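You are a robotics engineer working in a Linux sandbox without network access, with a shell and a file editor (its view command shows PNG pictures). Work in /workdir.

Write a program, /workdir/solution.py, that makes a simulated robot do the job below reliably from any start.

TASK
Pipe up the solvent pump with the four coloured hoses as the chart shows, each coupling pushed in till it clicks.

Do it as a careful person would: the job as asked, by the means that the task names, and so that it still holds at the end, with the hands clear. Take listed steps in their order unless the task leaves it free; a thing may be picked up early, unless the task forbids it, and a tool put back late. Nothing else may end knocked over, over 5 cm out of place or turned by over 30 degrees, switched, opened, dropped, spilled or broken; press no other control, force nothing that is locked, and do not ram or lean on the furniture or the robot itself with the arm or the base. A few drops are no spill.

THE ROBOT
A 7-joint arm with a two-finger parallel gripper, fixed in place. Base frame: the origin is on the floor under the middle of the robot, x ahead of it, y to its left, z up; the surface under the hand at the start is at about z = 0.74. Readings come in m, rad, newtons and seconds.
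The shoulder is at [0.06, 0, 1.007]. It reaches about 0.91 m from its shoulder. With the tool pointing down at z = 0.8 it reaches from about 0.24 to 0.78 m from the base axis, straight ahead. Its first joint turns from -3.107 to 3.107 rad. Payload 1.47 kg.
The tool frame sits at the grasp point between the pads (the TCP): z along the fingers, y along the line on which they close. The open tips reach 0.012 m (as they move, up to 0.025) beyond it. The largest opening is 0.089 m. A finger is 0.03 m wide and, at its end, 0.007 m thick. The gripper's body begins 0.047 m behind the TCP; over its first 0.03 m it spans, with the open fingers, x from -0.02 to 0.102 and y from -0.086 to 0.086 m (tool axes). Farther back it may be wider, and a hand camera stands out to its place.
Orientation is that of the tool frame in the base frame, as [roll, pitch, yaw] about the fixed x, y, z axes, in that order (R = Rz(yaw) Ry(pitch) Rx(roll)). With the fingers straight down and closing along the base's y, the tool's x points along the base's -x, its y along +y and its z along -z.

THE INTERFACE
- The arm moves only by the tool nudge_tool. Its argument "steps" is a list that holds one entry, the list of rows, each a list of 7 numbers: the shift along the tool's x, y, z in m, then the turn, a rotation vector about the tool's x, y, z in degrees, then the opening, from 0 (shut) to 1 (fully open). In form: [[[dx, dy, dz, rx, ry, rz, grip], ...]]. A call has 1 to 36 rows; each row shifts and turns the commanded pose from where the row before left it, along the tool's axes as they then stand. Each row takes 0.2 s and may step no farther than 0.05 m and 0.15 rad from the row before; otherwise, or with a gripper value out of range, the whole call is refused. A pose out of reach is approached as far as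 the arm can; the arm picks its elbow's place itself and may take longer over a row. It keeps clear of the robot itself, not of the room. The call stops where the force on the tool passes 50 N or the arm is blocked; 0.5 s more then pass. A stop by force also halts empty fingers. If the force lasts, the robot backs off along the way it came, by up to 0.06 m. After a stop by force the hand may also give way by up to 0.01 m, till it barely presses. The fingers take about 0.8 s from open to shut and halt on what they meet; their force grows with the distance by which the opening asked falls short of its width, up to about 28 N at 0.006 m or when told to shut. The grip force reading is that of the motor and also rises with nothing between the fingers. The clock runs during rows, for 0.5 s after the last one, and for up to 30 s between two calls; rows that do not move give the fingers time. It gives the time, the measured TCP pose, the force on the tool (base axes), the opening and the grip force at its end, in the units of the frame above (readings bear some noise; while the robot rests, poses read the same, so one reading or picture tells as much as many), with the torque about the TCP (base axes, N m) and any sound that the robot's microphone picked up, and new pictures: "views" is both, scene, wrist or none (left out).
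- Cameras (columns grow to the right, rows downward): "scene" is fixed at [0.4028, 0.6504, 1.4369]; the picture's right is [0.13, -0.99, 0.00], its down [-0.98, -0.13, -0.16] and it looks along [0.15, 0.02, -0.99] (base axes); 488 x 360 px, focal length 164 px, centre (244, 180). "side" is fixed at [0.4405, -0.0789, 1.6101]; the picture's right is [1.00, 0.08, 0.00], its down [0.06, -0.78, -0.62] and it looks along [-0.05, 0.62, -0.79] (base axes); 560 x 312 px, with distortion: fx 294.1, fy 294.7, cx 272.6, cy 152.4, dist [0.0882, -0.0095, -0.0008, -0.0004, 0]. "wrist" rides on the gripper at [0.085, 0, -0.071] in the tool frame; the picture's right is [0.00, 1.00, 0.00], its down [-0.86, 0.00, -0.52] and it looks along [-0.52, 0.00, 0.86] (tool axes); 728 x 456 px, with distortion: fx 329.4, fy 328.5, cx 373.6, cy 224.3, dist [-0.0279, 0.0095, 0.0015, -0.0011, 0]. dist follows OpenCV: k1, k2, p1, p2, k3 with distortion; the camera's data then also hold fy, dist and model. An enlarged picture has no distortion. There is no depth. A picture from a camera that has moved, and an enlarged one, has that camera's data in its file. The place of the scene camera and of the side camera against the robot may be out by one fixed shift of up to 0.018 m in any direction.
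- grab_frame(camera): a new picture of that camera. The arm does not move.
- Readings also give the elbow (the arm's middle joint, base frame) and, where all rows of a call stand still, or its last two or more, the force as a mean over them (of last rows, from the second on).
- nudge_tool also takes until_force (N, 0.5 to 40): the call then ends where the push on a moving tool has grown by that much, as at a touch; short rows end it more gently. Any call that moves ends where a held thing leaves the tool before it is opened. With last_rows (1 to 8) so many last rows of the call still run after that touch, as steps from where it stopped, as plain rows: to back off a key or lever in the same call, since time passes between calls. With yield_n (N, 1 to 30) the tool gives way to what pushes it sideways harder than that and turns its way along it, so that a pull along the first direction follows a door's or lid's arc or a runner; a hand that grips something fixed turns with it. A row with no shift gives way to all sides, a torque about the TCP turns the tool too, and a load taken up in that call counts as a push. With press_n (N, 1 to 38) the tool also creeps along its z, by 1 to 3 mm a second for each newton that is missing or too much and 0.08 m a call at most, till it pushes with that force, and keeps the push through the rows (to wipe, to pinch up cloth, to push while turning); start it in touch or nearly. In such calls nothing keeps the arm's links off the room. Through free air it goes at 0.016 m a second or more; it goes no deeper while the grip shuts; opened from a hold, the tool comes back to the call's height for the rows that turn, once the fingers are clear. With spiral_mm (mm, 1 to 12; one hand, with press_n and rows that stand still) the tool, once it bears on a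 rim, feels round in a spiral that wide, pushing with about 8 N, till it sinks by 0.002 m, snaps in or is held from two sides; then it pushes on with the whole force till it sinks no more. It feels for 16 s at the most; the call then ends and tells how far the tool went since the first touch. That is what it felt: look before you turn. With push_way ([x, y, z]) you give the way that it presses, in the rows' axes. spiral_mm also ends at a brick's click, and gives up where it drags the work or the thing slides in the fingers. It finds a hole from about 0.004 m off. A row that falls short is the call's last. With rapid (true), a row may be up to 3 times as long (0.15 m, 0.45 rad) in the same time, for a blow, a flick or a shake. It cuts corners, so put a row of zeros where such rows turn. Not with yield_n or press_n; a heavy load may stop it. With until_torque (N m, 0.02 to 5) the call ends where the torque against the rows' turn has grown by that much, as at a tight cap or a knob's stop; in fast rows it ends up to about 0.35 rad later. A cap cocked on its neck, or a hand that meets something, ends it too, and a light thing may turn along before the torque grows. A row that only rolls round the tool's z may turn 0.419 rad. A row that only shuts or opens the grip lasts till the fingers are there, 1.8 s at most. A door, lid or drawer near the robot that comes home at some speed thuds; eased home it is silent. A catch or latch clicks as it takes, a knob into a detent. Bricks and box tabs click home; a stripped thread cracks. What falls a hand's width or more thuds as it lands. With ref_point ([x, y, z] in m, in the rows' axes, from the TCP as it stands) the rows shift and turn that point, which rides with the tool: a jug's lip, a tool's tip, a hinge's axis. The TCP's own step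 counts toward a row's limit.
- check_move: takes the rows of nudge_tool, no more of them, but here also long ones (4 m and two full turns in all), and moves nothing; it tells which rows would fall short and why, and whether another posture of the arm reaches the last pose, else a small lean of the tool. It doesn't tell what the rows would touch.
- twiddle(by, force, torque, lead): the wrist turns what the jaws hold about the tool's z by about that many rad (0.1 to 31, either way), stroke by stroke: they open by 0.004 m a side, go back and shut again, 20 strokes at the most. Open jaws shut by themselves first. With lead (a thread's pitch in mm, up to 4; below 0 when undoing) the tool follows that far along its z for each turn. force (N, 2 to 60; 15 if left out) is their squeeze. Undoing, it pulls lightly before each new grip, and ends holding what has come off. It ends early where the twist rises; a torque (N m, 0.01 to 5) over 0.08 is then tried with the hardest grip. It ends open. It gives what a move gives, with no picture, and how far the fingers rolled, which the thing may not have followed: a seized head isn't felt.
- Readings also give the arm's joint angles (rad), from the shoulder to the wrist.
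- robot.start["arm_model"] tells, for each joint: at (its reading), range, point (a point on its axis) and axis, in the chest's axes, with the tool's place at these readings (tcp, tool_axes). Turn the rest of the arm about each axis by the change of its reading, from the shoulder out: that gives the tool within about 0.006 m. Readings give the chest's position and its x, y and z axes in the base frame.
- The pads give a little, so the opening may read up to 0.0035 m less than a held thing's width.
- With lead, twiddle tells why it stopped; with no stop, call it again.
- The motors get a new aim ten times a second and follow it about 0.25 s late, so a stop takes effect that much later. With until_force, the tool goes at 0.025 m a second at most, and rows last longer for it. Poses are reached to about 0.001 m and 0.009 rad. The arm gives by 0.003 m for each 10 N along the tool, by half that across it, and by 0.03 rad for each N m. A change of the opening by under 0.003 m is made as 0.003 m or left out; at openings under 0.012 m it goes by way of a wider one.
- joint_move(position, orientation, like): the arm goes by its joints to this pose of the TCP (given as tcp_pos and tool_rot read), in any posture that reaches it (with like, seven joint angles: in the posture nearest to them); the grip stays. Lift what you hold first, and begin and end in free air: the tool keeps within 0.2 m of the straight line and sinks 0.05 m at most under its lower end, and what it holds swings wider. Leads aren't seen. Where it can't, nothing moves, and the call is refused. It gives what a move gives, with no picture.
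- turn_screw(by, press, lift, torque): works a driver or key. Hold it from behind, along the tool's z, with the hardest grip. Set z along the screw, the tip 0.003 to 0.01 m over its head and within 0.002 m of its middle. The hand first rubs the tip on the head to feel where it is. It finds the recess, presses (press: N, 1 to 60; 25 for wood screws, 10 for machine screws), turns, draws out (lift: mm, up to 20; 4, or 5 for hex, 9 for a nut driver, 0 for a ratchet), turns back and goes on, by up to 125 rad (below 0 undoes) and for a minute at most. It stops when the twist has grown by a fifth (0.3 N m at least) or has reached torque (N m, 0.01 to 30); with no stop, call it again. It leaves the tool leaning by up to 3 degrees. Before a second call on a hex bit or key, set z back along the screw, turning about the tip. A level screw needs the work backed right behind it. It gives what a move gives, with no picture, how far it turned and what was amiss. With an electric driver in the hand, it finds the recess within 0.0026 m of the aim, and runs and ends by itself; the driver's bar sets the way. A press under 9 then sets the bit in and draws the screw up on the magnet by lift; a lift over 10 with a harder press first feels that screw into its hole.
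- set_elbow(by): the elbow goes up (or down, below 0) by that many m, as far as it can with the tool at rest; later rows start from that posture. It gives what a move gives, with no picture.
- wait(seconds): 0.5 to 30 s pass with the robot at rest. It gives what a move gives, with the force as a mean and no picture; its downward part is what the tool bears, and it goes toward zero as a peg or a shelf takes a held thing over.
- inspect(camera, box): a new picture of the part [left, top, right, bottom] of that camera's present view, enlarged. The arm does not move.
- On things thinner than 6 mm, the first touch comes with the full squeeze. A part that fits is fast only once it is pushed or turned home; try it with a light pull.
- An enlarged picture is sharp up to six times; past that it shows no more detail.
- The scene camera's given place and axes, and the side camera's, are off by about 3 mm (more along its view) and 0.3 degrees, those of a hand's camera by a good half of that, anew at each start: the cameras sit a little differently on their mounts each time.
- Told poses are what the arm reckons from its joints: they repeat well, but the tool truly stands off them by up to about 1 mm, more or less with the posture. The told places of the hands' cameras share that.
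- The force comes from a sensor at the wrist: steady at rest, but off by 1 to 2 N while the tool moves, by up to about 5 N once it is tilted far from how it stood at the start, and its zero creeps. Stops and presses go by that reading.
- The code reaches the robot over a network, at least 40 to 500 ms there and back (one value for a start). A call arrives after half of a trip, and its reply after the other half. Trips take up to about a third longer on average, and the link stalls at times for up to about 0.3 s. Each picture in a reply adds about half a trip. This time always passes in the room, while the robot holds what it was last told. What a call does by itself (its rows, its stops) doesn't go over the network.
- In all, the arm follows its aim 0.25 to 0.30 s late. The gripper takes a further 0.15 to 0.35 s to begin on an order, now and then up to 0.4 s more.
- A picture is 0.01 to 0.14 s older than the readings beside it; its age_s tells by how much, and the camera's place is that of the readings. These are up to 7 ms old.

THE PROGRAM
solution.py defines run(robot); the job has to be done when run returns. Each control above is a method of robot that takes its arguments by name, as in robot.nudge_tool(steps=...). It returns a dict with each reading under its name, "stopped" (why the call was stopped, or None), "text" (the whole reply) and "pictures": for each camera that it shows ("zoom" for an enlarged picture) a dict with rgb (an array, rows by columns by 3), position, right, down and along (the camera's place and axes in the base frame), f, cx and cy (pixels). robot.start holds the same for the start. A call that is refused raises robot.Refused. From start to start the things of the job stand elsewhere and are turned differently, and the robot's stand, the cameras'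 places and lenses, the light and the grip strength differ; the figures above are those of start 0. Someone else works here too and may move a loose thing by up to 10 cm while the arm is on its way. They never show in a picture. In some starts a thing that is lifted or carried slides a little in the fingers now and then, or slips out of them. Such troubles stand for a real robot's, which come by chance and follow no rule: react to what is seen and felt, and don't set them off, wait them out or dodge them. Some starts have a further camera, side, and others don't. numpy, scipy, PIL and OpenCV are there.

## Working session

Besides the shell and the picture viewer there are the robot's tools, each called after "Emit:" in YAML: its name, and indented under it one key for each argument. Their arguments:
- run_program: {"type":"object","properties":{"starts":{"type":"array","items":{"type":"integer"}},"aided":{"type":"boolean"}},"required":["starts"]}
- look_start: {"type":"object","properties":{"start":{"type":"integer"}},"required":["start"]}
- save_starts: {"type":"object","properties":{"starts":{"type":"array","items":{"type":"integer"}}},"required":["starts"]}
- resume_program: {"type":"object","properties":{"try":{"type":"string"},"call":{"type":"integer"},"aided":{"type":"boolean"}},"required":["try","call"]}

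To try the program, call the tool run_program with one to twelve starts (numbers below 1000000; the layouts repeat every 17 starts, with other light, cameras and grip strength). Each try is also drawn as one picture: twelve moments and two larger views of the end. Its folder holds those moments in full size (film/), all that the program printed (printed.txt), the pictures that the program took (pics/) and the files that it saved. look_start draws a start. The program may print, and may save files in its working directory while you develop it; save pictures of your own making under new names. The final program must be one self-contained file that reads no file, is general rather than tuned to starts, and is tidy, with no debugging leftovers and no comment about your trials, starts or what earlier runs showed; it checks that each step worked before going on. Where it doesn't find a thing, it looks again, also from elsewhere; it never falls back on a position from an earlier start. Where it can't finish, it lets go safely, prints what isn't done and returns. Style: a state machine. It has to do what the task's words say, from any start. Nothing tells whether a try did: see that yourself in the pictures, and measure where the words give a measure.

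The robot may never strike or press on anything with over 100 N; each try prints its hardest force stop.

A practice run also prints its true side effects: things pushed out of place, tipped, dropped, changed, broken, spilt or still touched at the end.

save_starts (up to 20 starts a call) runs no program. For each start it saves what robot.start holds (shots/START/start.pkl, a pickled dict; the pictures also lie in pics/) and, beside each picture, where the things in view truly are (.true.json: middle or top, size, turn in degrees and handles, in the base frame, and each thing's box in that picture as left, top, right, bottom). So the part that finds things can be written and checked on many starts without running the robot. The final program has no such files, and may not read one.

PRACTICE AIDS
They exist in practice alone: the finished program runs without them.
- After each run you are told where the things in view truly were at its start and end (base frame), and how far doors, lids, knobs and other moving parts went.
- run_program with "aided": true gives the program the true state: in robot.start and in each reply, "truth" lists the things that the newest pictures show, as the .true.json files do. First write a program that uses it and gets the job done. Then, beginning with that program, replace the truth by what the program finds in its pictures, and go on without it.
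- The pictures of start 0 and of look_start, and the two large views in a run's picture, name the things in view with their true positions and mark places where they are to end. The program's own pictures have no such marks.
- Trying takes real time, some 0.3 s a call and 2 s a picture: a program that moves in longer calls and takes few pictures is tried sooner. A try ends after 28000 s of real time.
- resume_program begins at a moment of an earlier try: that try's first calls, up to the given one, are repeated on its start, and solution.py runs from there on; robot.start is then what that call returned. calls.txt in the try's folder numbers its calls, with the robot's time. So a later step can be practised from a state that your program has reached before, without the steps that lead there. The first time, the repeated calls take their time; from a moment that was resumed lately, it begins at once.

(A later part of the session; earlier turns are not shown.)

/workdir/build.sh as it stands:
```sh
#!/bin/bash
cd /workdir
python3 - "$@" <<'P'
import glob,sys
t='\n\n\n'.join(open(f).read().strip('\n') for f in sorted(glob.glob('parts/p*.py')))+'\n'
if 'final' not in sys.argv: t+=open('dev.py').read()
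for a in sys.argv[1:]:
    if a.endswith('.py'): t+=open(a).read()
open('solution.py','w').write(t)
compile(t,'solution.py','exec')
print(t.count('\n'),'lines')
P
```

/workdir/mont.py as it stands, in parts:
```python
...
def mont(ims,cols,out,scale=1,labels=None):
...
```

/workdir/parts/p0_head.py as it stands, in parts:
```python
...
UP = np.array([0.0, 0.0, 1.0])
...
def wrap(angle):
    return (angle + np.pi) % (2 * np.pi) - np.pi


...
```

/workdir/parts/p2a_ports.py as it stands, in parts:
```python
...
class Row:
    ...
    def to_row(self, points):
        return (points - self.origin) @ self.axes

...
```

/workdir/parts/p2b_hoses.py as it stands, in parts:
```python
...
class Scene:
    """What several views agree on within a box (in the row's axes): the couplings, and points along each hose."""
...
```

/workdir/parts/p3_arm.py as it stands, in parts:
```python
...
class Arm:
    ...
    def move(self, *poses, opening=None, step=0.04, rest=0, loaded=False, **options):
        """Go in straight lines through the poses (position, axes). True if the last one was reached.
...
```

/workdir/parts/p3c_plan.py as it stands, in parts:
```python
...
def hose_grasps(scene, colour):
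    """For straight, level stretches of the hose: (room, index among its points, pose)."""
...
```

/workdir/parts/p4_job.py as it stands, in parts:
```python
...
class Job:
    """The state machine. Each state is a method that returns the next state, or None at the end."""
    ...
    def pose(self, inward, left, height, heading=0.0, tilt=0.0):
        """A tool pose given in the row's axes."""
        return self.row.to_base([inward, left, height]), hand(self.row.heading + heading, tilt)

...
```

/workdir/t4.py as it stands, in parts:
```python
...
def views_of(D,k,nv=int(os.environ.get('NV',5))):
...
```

```bash
cd /workdir && for s in 0 2 5 7; do grep -h "^start\|^up\|^over\|^down\|^port\|next_option" runs/014_start$s/log.txt | cut -c1-170; done; grep joint_move runs/014_start2/moves.txt | cut -c1-170; ls runs/014_start0/pics | tr '\n' ' '; ls runs/014_start5/pics | tr '\n' ' '
```

```text
[28 t48 r66] next_option: grasp red red[-109, -58, 8]h-18p3 7
start [-116.  -55.   26.] [-0.28 -0.34  0.39] [[-75.0, 40.0, 8.0, -19, 90], [-109.0, -58.0, 8.0, -20, 90]]
up [-116.  -56.  120.] [-0.15 -0.14 -0.23] [[-77.0, 44.0, 8.0, 2, 90], [-110.0, -55.0, 102.0, -1, 90]]
up [-117.  -56.  200.] [-0.15 -0.27 -0.32] [[-122.0, 31.0, 13.0, 56, 67], [-110.0, -55.0, 182.0, -1, 90]]
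up [-117.  -56.  271.] [-0.29 -0.03 -0.3 ] [[-193.0, -5.0, 21.0, 110, 35], [-110.0, -55.0, 253.0, 0, 90]]
up [-116.  -57.  341.] [-0.63 -0.15 -0.22] [[-191.0, -13.0, 55.0, 129, 20], [-110.0, -57.0, 323.0, 0, 90]]
over [ -81. -225.  339.] [-0.2  -0.3  -0.43] [[-173.0, -166.0, 59.0, 131, 21], [-74.0, -225.0, 321.0, 0, 90]]
down [ -80. -225.  269.] [-0.37 -0.22 -0.45] [[-168.0, -202.0, 22.0, 105, 29], [-73.0, -226.0, 251.0, 0, 90]]
down [ -81. -225.  219.] [-0.22 -0.07 -0.03] [[-152.0, -198.0, 19.0, 60, 45], [-74.0, -225.0, 201.0, 0, 90]]
down [ -81. -225.  169.] [-0.26 -0.12 -0.41] [[-88.0, -197.0, 12.0, 5, 72], [-74.0, -225.0, 152.0, 0, 90]]
down [ -81. -224.  119.] [-0.25 -0.18 -0.36] [[-91.0, -198.0, 10.0, -20, 84], [-74.0, -225.0, 101.0, 0, 90]]
down [ -81. -224.   80.] [-0.01 -0.31 -0.15] [[-92.0, -200.0, 10.0, -28, 85], [-75.0, -224.0, 62.0, 0, 90]]
port [ -47. -224.   50.] [-0.34 -0.13 -0.11] [[-88.0, -198.0, 10.0, -30, 83], [-39.0, -224.0, 32.0, 0, 90]]
[25 t51 r67] next_option: grasp red red[-79, 33, 8]h-35p-1 7
start [-84.  37.  26.] [0.04 0.06 0.13] [[-22.0, 136.0, 8.0, -29, 90], [-78.0, 32.0, 8.0, -36, 90]]
up [-85.  37. 120.] [ 0.05  0.05 -0.17] [[-26.0, 138.0, 9.0, 0, 90], [-77.0, 37.0, 102.0, 0, 90]]
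up [-85.  37. 199.] [-0.43 -0.04 -0.16] [[-51.0, 135.0, 8.0, 29, 90], [-77.0, 37.0, 181.0, 0, 90]]
up [-85.  37. 269.] [ 0.03 -0.12 -0.27] [[-127.0, 94.0, 17.0, 134, 52], [-77.0, 37.0, 252.0, 0, 90]]
up [-85.  37. 340.] [-0.06 -0.08 -0.35] [[-130.0, 78.0, 56.0, 125, 26], [-77.0, 37.0, 322.0, 0, 90]]
over [ -80. -225.  339.] [ 0.15 -0.01 -0.39] [[-141.0, -160.0, 62.0, 121, 26], [-73.0, -225.0, 321.0, 0, 90]]
down [ -80. -225.  270.] [ 0.2   0.06 -0.38] [[-162.0, -180.0, 21.0, 114, 34], [-72.0, -225.0, 252.0, 0, 90]]
down [ -80. -224.  219.] [ 0.   -0.22 -0.44] [[-140.0, -147.0, 16.0, 82, 57], [-72.0, -224.0, 201.0, 0, 90]]
down [ -81. -224.  169.] [ 0.06 -0.09 -0.44] [[-115.0, -121.0, 11.0, 47, 78], [-73.0, -225.0, 152.0, 0, 90]]
down [ -80. -224.  118.] [ 0.09  0.2  -0.46] [[-115.0, -122.0, 9.0, 26, 88], [-72.0, -225.0, 101.0, 0, 90]]
down [ -80. -225.   79.] [ 0.19 -0.03 -0.32] [[-113.0, -125.0, 9.0, 25, 88], [-72.0, -225.0, 61.0, 0, 90]]
port [ -45. -225.   49.] [ 0.18 -0.19 -0.44] [[-109.0, -111.0, 9.0, 26, 88], [-38.0, -225.0, 31.0, 0, 90]]
[28 t50 r66] next_option: grasp green green[-128, 169, 7]h-1p-2 4
start [-134.  170.   26.] [-0.13 -0.01 -0.3 ] [[-125.0, 273.0, 7.0, -1, 90], [-127.0, 170.0, 7.0, 0, 90]]
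up [-133.  170.  120.] [-0.5   0.02 -0.2 ] [[-126.0, 278.0, 7.0, 11, 90], [-126.0, 170.0, 102.0, 0, 90]]
up [-133.  170.  200.] [-0.34 -0.05 -0.4 ] [[-147.0, 267.0, 12.0, 60, 67], [-126.0, 170.0, 182.0, 0, 90]]
up [-133.  170.  270.] [-0.45  0.02 -0.42] [[-206.0, 229.0, 20.0, 112, 36], [-126.0, 170.0, 251.0, 0, 90]]
up [-134.  169.  340.] [-0.21 -0.18 -0.45] [[-206.0, 209.0, 56.0, 129, 20], [-127.0, 169.0, 322.0, 0, 90]]
over [-80. -38. 339.] [-0.15 -0.1  -0.65] [[-151.0, 24.0, 62.0, 123, 25], [-73.0, -38.0, 321.0, 0, 90]]
down [-80. -37. 269.] [-0.05  0.05 -0.68] [[-170.0, 18.0, 20.0, 117, 33], [-73.0, -37.0, 251.0, 0, 90]]
down [-79. -37. 219.] [-0.05 -0.16 -0.64] [[-154.0, 39.0, 16.0, 85, 53], [-73.0, -37.0, 201.0, 0, 90]]
down [-79. -37. 169.] [-0.01 -0.13 -0.59] [[-94.0, 81.0, 10.0, 43, 78], [-73.0, -37.0, 151.0, 0, 90]]
down [-79. -36. 119.] [-0.05 -0.16 -0.6 ] [[-96.0, 80.0, 7.0, 23, 90], [-73.0, -36.0, 101.0, 0, 90]]
down [-80. -36.  79.] [-0.07 -0.12 -0.58] [[-95.0, 77.0, 8.0, 17, 90], [-73.0, -36.0, 60.0, 0, 90]]
port [-44. -36.  49.] [-0.07 -0.04 -0.37] [[-88.0, 82.0, 8.0, 18, 90], [-38.0, -36.0, 31.0, 0, 90]]
[21 t34 r50] next_option: grasp red red[-60, 25, 9]h-18p6 7
start [-66.  27.  26.] [ 0.02  0.07 -0.09] [[-24.0, 121.0, 8.0, -21, 90], [-61.0, 24.0, 8.0, -21, 90]]
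up [-80.  26. 120.] [-0.04  0.34 -0.2 ] [[-53.0, 119.0, 8.0, 2, 90], [-74.0, 26.0, 102.0, 0, 89]]
up [-81.  26. 200.] [-0.35 -0.09 -0.14] [[-89.0, 111.0, 13.0, 55, 67], [-75.0, 26.0, 182.0, 0, 89]]
up [-80.  26. 270.] [-0.03  0.05 -0.34] [[-153.0, 79.0, 21.0, 112, 37], [-74.0, 25.0, 252.0, 0, 90]]
up [-80.  26. 341.] [ 0.09  0.08 -0.55] [[-158.0, 60.0, 54.0, 131, 19], [-74.0, 25.0, 322.0, 0, 90]]
over [ -81. -226.  340.] [ 0.16 -0.13 -0.61] [[-163.0, -183.0, 55.0, 131, 19], [-74.0, -226.0, 321.0, 0, 90]]
down [ -81. -226.  269.] [ 0.06  0.19 -0.62] [[-170.0, -183.0, 22.0, 108, 32], [-75.0, -226.0, 251.0, 0, 90]]
down [ -81. -226.  220.] [ 0.19 -0.01 -0.57] [[-147.0, -150.0, 16.0, 82, 55], [-74.0, -226.0, 201.0, 0, 90]]
down [ -81. -226.  170.] [ 0.28 -0.08 -0.41] [[-134.0, -135.0, 12.0, 44, 69], [-74.0, -226.0, 152.0, 0, 90]]
down [ -81. -226.  119.] [ 0.24 -0.28 -0.43] [[-134.0, -136.0, 8.0, 22, 90], [-74.0, -225.0, 101.0, 0, 90]]
down [ -81. -226.   79.] [ 0.16 -0.07 -0.81] [[-127.0, -133.0, 9.0, 11, 90], [-75.0, -225.0, 61.0, 0, 90]]
port [ -46. -225.   50.] [ 0.13  0.01 -0.75] [[-125.0, -135.0, 8.0, 15, 90], [-39.0, -225.0, 31.0, 0, 90]]
2 joint_move 8.2 [0.3894, 0.1108, 1.0094] [-3.14, 0.0, 3.14] [0.1, 0.2, -0.4] 0.0888 [0.321, -0.44, 0.003, 2.342, 0.0, 1.241, -2.815]  {'position': [0.3888839191507479, 0
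6 joint_move 19.2 [0.3884, -0.1292, 1.0096] [3.142, -0.002, 3.14] [-0.1, 0.4, 0.0] 0.0888 [-0.401, -0.421, 0.023, 2.327, 0.01, 1.237, 2.759]  {'position': [0.388464653326
16 joint_move 39.3 [0.3493, -0.0103, 1.0089] [-3.138, -0.002, -3.141] [-0.2, 0.0, 0.0] 0.0888 [0.759, -0.819, -0.585, 2.468, -0.421, 1.419, -2.738]  {'position': [0.34927
20 joint_move 44.5 [0.389, 0.0234, 0.9667] [-2.489, -0.236, 2.962] [0.0, 0.3, 0.3] 0.0888 [-0.183, -0.079, 0.557, 2.168, -0.398, 1.583, -2.574]  {'position': [0.388652267
21 joint_move 46.8 [0.4194, 0.1093, 1.0096] [3.14, -0.42, -3.141] [0.0, 0.0, 0.2] 0.0888 [-1.15, 0.679, 1.74, 1.868, -0.389, 1.756, -2.396]  {'position': [0.4192422737028
86 joint_move 145.0 [0.3532, -0.1833, 0.8458] [-2.974, 0.595, 0.255] [-0.1, 0.4, 0.4] 0.0603 [-1.316, 0.382, 0.962, 2.124, -0.457, 1.452, -0.286]  {'position': [0.3530634
87 joint_move 148.9 [0.3495, -0.2602, 1.009] [-3.14, 0.003, 3.14] [0.0, 0.1, -0.2] 0.0603 [-0.75, -0.297, 0.016, 2.225, 0.007, 1.211, 2.407]  {'position': [0.349332438158
91 joint_move 153.9 [0.3923, -0.1968, 0.9896] [2.984, -0.192, -3.107] [0.2, 0.0, -0.1] 0.0883 [0.119, -0.113, -0.639, 2.044, -0.033, 1.435, 2.621]  {'position': [0.392195
92 joint_move 155.8 [0.4197, -0.1309, 1.0096] [-3.14, -0.419, 3.138] [0.6, 0.0, 0.3] 0.0883 [0.972, 0.072, -1.281, 1.869, -0.061, 1.651, 2.829]  {'position': [0.419296428
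96 joint_move 166.1 [0.3488, -0.0104, 1.009] [-3.136, 0.0, 3.139] [0.2, 0.0, -0.3] 0.0883 [0.75, -0.82, -0.578, 2.473, -0.421, 1.415, -2.738]  {'position': [0.34927530702
100 joint_move 171.3 [0.3889, 0.0241, 0.9656] [-2.492, -0.235, 2.967] [0.1, 0.6, 0.5] 0.0883 [-0.175, -0.08, 0.548, 2.171, -0.398, 1.578, -2.576]  {'position': [0.3888783
101 joint_move 173.6 [0.4192, 0.1096, 1.0091] [3.141, -0.419, 3.141] [0.0, 0.0, 0.2] 0.0883 [-1.15, 0.679, 1.742, 1.869, -0.391, 1.754, -2.395]  {'position': [0.419242273
000_scene.json 000_scene.png 000_side.json 000_side.png 000_wrist.json 000_wrist.png 002_wrist.json 002_wrist.png 009_wrist.json 009_wrist.png 011_wrist.json 011_wrist.png 019_wrist.json 019_wrist.png 021_wrist.json 021_wrist.png 027_wrist.json 027_wrist.png 030_wrist.json 030_wrist.png 035_wrist.json 035_wrist.png 042_zoom.json 042_zoom.png 044_zoom.json 044_zoom.png 050_scene.json 050_scene.png 051_side.json 051_side.png 054_scene.json 054_scene.png 055_side.json 055_side.png 057_scene.json 057_scene.png 058_side.json 058_side.png 060_scene.json 060_scene.png 061_side.json 061_side.png 063_scene.json 063_scene.png 064_side.json 064_side.png 066_scene.json 066_scene.png 067_side.json 067_side.png 069_scene.json 069_scene.png 070_side.json 070_side.png 072_scene.json 072_scene.png 073_side.json 073_side.png 075_scene.json 075_scene.png 076_side.json 076_side.png 078_scene.json 078_scene.png 079_side.json 079_side.png 081_scene.json 081_scene.png 082_side.json 082_side.png 084_scene.json 084_scene.png 085_side.json 085_side.png 086_wrist.json 086_wrist.png 087_zoom.json 087_zoom.png 106_wrist.json 106_wrist.png 108_wrist.json 108_wrist.png 110_wrist.json 110_wrist.png 117_wrist.json 117_wrist.png 119_wrist.json 119_wrist.png 000_scene.json 000_scene.png 000_side.json 000_side.png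 000_wrist.json 000_wrist.png 006_wrist.json 006_wrist.png 013_wrist.json 013_wrist.png 015_wrist.json 015_wrist.png 021_wrist.json 021_wrist.png 024_wrist.json 024_wrist.png 026_wrist.json 026_wrist.png 033_wrist.json 033_wrist.png 035_wrist.json 035_wrist.png 043_zoom.json 043_zoom.png 046_zoom.json 046_zoom.png 052_scene.json 052_scene.png 053_side.json 053_side.png 056_scene.json 056_scene.png 057_side.json 057_side.png 059_scene.json 059_scene.png 060_side.json 060_side.png 062_scene.json 062_scene.png 063_side.json 063_side.png 065_scene.json 065_scene.png 066_side.json 066_side.png 068_scene.json 068_scene.png 069_side.json 069_side.png 071_scene.json 071_scene.png 072_side.json 072_side.png 074_scene.json 074_scene.png 075_side.json 075_side.png 077_scene.json 077_scene.png 078_side.json 078_side.png 080_scene.json 080_scene.png 081_side.json 081_side.png 083_scene.json 083_scene.png 084_side.json 084_side.png 086_scene.json 086_scene.png 087_side.json 087_side.png 088_wrist.json 088_wrist.png 089_zoom.json 089_zoom.png 112_wrist.json 112_wrist.png 117_wrist.json 117_wrist.png 120_wrist.json 120_wrist.png 126_wrist.json 126_wrist.png 128_wrist.json 128_wrist.png 
```

```bash
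cd /workdir && cat > x_hang.py <<'P'
def _carry(self):
    arm,row=self.arm,self.row
    def snap(tag):
        r=self.robot.grab_frame(camera='scene')
        T=[((row.to_row(np.array(t['centre']))-[0,p,0])*[1000,1000*side,1000]).round().tolist()+[side*round(float(np.degrees(wrap(np.radians(t['yaw']+90)-row.heading)))),t['tilt']] for t in r['truth'] if t['name']==self.colour+' coupling' and np.linalg.norm(t['centre']-arm.position)>0.03]
        print(tag,T,end=' ',file=log,flush=True)
    inward,left,_=row.to_row(arm.position); p=left
    side=-1 if self.port==self.chart[self.colour][0] else 1
    if self.colour=='red': p=left-0.03*side
    arm.move((arm.position+0.02*UP,arm.rot),step=0.02)
    for li in (-0.06,-0.10,-0.14,-0.18,-0.21):
      for ll in (0.02,0.06,0.10,0.14,0.18,0.22):
        arm.move(self.pose(-0.06,p,0.1),self.pose(-0.1,p,0.38),step=0.03,rest=1)
        arm.move(*[self.pose(li+a,p+side*(ll-b),z) for a,b,z in [(0.085,0.05,0.38),(0.085,0.05,0.29),(0.065,0.077,0.22),(0.03,0.105,0.17),(0.0,0.11,0.12)]],step=0.02,rest=1)
        snap(f'L {li} {ll}')
        arm.move(self.pose(-0.06,p,0.08),self.pose(-0.045,p,0.05),step=0.02,rest=2); snap('port')
        print(file=log)
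    return None
_carry.__name__='carry'
Job.carry=_carry
MOST_ROUNDS=1
P
./build.sh x_hang.py
```

```text
1398 lines
```

Emit:
run_program:
  starts: [9]
  aided: true

```text
start 9: the program ran to its end; ended at 430 s after 189 calls; force stops 0; side effects: sl blue a is still touched; picture: runs/015_start9/film.png
truly, at the start (base frame, m): green hose middle [0.372, 0.08, 0.745]; green coupling middle [0.418, 0.174, 0.748], turned -55.0 degrees; green coupling middle [0.476, 0.088, 0.747], turned -56.0 degrees; red hose middle [0.319, 0.074, 0.743]; red coupling middle [0.414, 0.117, 0.747], turned -97.0 degrees; red coupling middle [0.404, 0.014, 0.747], turned -95.0 degrees; blue hose middle [0.356, -0.072, 0.743]; blue coupling middle [0.454, -0.035, 0.747], turned -99.0 degrees; blue coupling middle [0.438, -0.137, 0.747], turned -98.0 degrees; yellow hose middle [0.568, -0.178, 0.805]; yellow coupling middle [0.597, -0.144, 0.75], turned -95.0 degrees; yellow coupling middle [0.578, -0.256, 0.748], turned -94.0 degrees; spares carton middle [0.725, -0.41, 0.975], turned -93.0 degrees; stock jar middle [0.725, -0.41, 1.242], turned -99.0 degrees; spares carton middle [0.725, -0.482, 0.975], turned -90.0 degrees
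truly, at the end (base frame, m): green hose middle [0.372, 0.08, 0.745]; green coupling middle [0.418, 0.174, 0.748], turned -55.0 degrees; green coupling middle [0.476, 0.088, 0.747], turned -56.0 degrees; red hose middle [0.319, 0.074, 0.743]; red coupling middle [0.414, 0.117, 0.747], turned -97.0 degrees; red coupling middle [0.404, 0.014, 0.747], turned -95.0 degrees; blue hose middle [0.348, -0.092, 0.744]; blue coupling middle [0.457, -0.034, 0.773], turned -90.0 degrees; blue coupling middle [0.357, -0.229, 0.747], turned -153.0 degrees; yellow hose middle [0.568, -0.178, 0.805]; yellow coupling middle [0.597, -0.144, 0.75], turned -95.0 degrees; yellow coupling middle [0.578, -0.256, 0.748], turned -94.0 degrees
```

```bash
cd /workdir && grep -h "^L\|next_option" runs/015_start9/log.txt | sed 's/\.0//g' | cut -c1-170
```

```text
[26 t48 r56] next_option: grasp blue blue[-46, -25, 8]h-9p2 0
L -06 02 [[-69, 20, 8, 18, 90]] port [[-46, 36, 8, -29, 90]] 
L -06 06 [[-66, 76, 9, 26, 90]] port [[-64, 75, 8, -6, 90]] 
L -06 0.1 [[-47, 107, 9, 19, 90]] port [[-48, 102, 8, 5, 90]] 
L -06 0.14 [[-50, 155, 9, 23, 90]] port [[-48, 150, 8, 21, 90]] 
L -06 0.18 [[-33, 190, 9, 16, 90]] port [[-45, 161, 8, 23, 90]] 
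L -06 0.22 [[-28, 229, 9, 15, 90]] port [[-53, 169, 8, 28, 90]] 
L -0.1 02 [[-60, 36, 9, 15, 90]] port [[-54, 58, 8, -16, 90]] 
L -0.1 06 [[-62, 84, 9, 18, 90]] port [[-65, 83, 8, 0, 90]] 
L -0.1 0.1 [[-63, 123, 9, 18, 90]] port [[-63, 120, 8, 11, 90]] 
L -0.1 0.14 [[-68, 173, 9, 22, 90]] port [[-67, 169, 8, 28, 90]] 
L -0.1 0.18 [[-72, 212, 9, 23, 90]] port [[-72, 187, 8, 38, 90]] 
L -0.1 0.22 [[-56, 243, 9, 17, 90]] port [[-66, 186, 8, 36, 90]] 
L -0.14 02 [[-104, 45, 9, 18, 90]] port [[-89, 94, 8, 13, 90]] 
L -0.14 06 [[-113, 96, 9, 24, 90]] port [[-103, 113, 8, 22, 90]] 
L -0.14 0.1 [[-108, 132, 9, 21, 90]] port [[-103, 135, 8, 27, 90]] 
L -0.14 0.14 [[-92, 158, 9, 14, 90]] port [[-90, 155, 8, 29, 90]] 
L -0.14 0.18 [[-99, 207, 9, 18, 90]] port [[-97, 193, 8, 47, 90]] 
L -0.14 0.22 [[-96, 246, 9, 17, 90]] port [[-95, 194, 8, 47, 90]] 
L -0.18 02 [[-121, 30, 9, 9, 89]] port [[-95, 101, 8, 20, 90]] 
L -0.18 06 [[-130, 75, 9, 14, 90]] port [[-109, 116, 8, 28, 90]] 
L -0.18 0.1 [[-142, 124, 9, 20, 89]] port [[-128, 138, 8, 40, 90]] 
L -0.18 0.14 [[-137, 159, 9, 17, 89]] port [[-130, 158, 8, 45, 90]] 
L -0.18 0.18 [[-133, 193, 9, 15, 90]] port [[-128, 183, 8, 53, 90]] 
L -0.18 0.22 [[-135, 232, 9, 14, 90]] port [[-124, 191, 8, 56, 90]] 
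L -0.21 02 [[-161, 25, 9, 10, 89]] port [[-142, 121, 8, 45, 90]] 
L -0.21 06 [[-161, 66, 9, 11, 89]] port [[-161, 131, 8, 54, 90]] 
L -0.21 0.1 [[-152, 103, 9, 10, 89]] port [[-131, 138, 8, 43, 90]] 
L -0.21 0.14 [[-159, 146, 9, 11, 89]] port [[-147, 156, 8, 54, 90]] 
L -0.21 0.18 [[-151, 183, 9, 11, 89]] port [[-142, 177, 8, 57, 90]] 
L -0.21 0.22 [[-156, 225, 9, 10, 89]] port [[-143, 194, 8, 63, 90]] 
```

```bash
cd /workdir && cat > t6.py <<'P'
from t4 import *
D=sys.argv[1]; k=int(sys.argv[2]); col=sys.argv[3]
row,V=views_of(D,k)
sc=Scene(row,V,(0.0,-0.33,0.07),(0.095,0.33,0.16))
print((row.to_row(sc.hoses[col])*1000).round())
print([(round(r*1000,1),i) for r,i,p in hose_grasps(sc,col)])
mont([v.rgb[:,:,::-1].clip(0,255).astype(np.uint8) for v in V],3,'v/a.png',0.85)
P
python3 t6.py runs/013_start9 1 yellow
```

```text
[[  76. -112.   80.]
 [  77. -115.   86.]
 [  78. -113.   81.]
 [  62. -212.   81.]
 [  78. -121.   96.]
 [  77. -145.  108.]
 [  43. -190.  128.]
 [  78. -132.  102.]
 [  79. -137.  103.]
 [  77. -150.  110.]
 [  63. -208.   88.]
 [  77. -163.  113.]
 [  76. -160.  114.]
 [  42. -185.  133.]
 [  78. -128.  100.]
 [  80. -165.  110.]
 [  76. -118.   93.]
 [  43. -194.  124.]
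 [  78. -167.  111.]
 [  75. -155.  113.]
 [  65. -200.   98.]
 [  38. -185.  138.]
 [  37. -190.  133.]
 [  75. -111.   76.]
 [  77. -125.  100.]
 [  32. -187.  140.]
 [  28. -187.  144.]
 [  79. -162.  111.]
 [  76. -112.   77.]
 [  80. -130.   98.]
 [  77. -140.  106.]
 [  25. -185.  148.]
 [  80. -142.  104.]
 [  64. -205.   93.]
 [  78. -155.  110.]
 [  66. -195.  103.]
 [  80. -127.   98.]
 [  45. -197.  118.]
 [  82. -169.  108.]
 [  72. -175.  115.]
 [  79. -117.   89.]
 [  20. -185.  152.]
 [  83. -168.  107.]
 [  73. -158.  116.]
 [  33. -191.  135.]
 [  33. -184.  143.]
 [  75. -114.   87.]
 [  80. -147.  106.]
 [  71. -180.  113.]
 [  69. -185.  111.]
 [  73. -162.  115.]
 [  62. -214.   77.]
 [  67. -191.  106.]
 [  38. -194.  128.]
 [  74. -150.  113.]
 [  15. -184.  156.]
 [  75. -130.  104.]
 [  42. -182.  136.]
 [  23. -188.  147.]
 [  75. -146.  110.]
 [  82. -156.  106.]
 [  72. -170.  117.]
 [  38. -182.  140.]
 [  41. -198.  119.]
 [  72. -155.  116.]
 [  82. -135.   98.]
 [  75. -135.  105.]
 [  82. -165.  108.]
 [  69. -180.  114.]
 [  82. -160.  107.]
 [  64. -207.   89.]
 [  46. -193.  123.]
 [  75. -126.  101.]
 [  29. -190.  139.]
 [  74. -112.   79.]
 [  46. -188.  128.]
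 [  67. -194.  103.]
 [  44. -201.  113.]
 [  70. -175.  116.]
 [  76. -176.  112.]
 [  63. -203.   95.]
 [  62. -215.   75.]
 [  88. -166.  102.]
 [  88. -171.  102.]
 [  84. -142.   98.]
 [  85. -172.  105.]
 [  87. -161.  102.]
 [  64. -212.   82.]
 [  66. -200.   98.]
 [  34. -195.  128.]
 [  69. -189.  107.]
 [  46. -184.  132.]
 [  61. -210.   84.]
 [  22. -183.  152.]
 [  84. -147.  101.]
 [  83. -132.   96.]
 [  37. -197.  123.]
 [  16. -114.  153.]
 [  72. -184.  110.]
 [  69. -158.  118.]
 [  68. -185.  111.]
 [  73. -119.   99.]
 [  87. -156.  101.]
 [  19. -187.  150.]
 [  28. -183.  148.]
 [  64. -199.  100.]
 [  18. -183.  155.]
 [  71. -152.  117.]
 [  66. -191.  106.]
 [  69. -162.  120.]
 [  12. -184.  158.]
 [  74. -140.  109.]
 [  69. -154.  119.]
 [  33. -181.  144.]
 [  83. -128.   95.]
 [  18. -114.  153.]
 [  89. -174.  101.]
 [  85. -135.   95.]
 [  72. -131.  107.]
 [  46. -181.  134.]
 [  43. -205.  107.]
 [  40. -202.  114.]
 [  72. -126.  105.]
 [  30. -194.  133.]
 [  14. -113.  154.]]
[]
```

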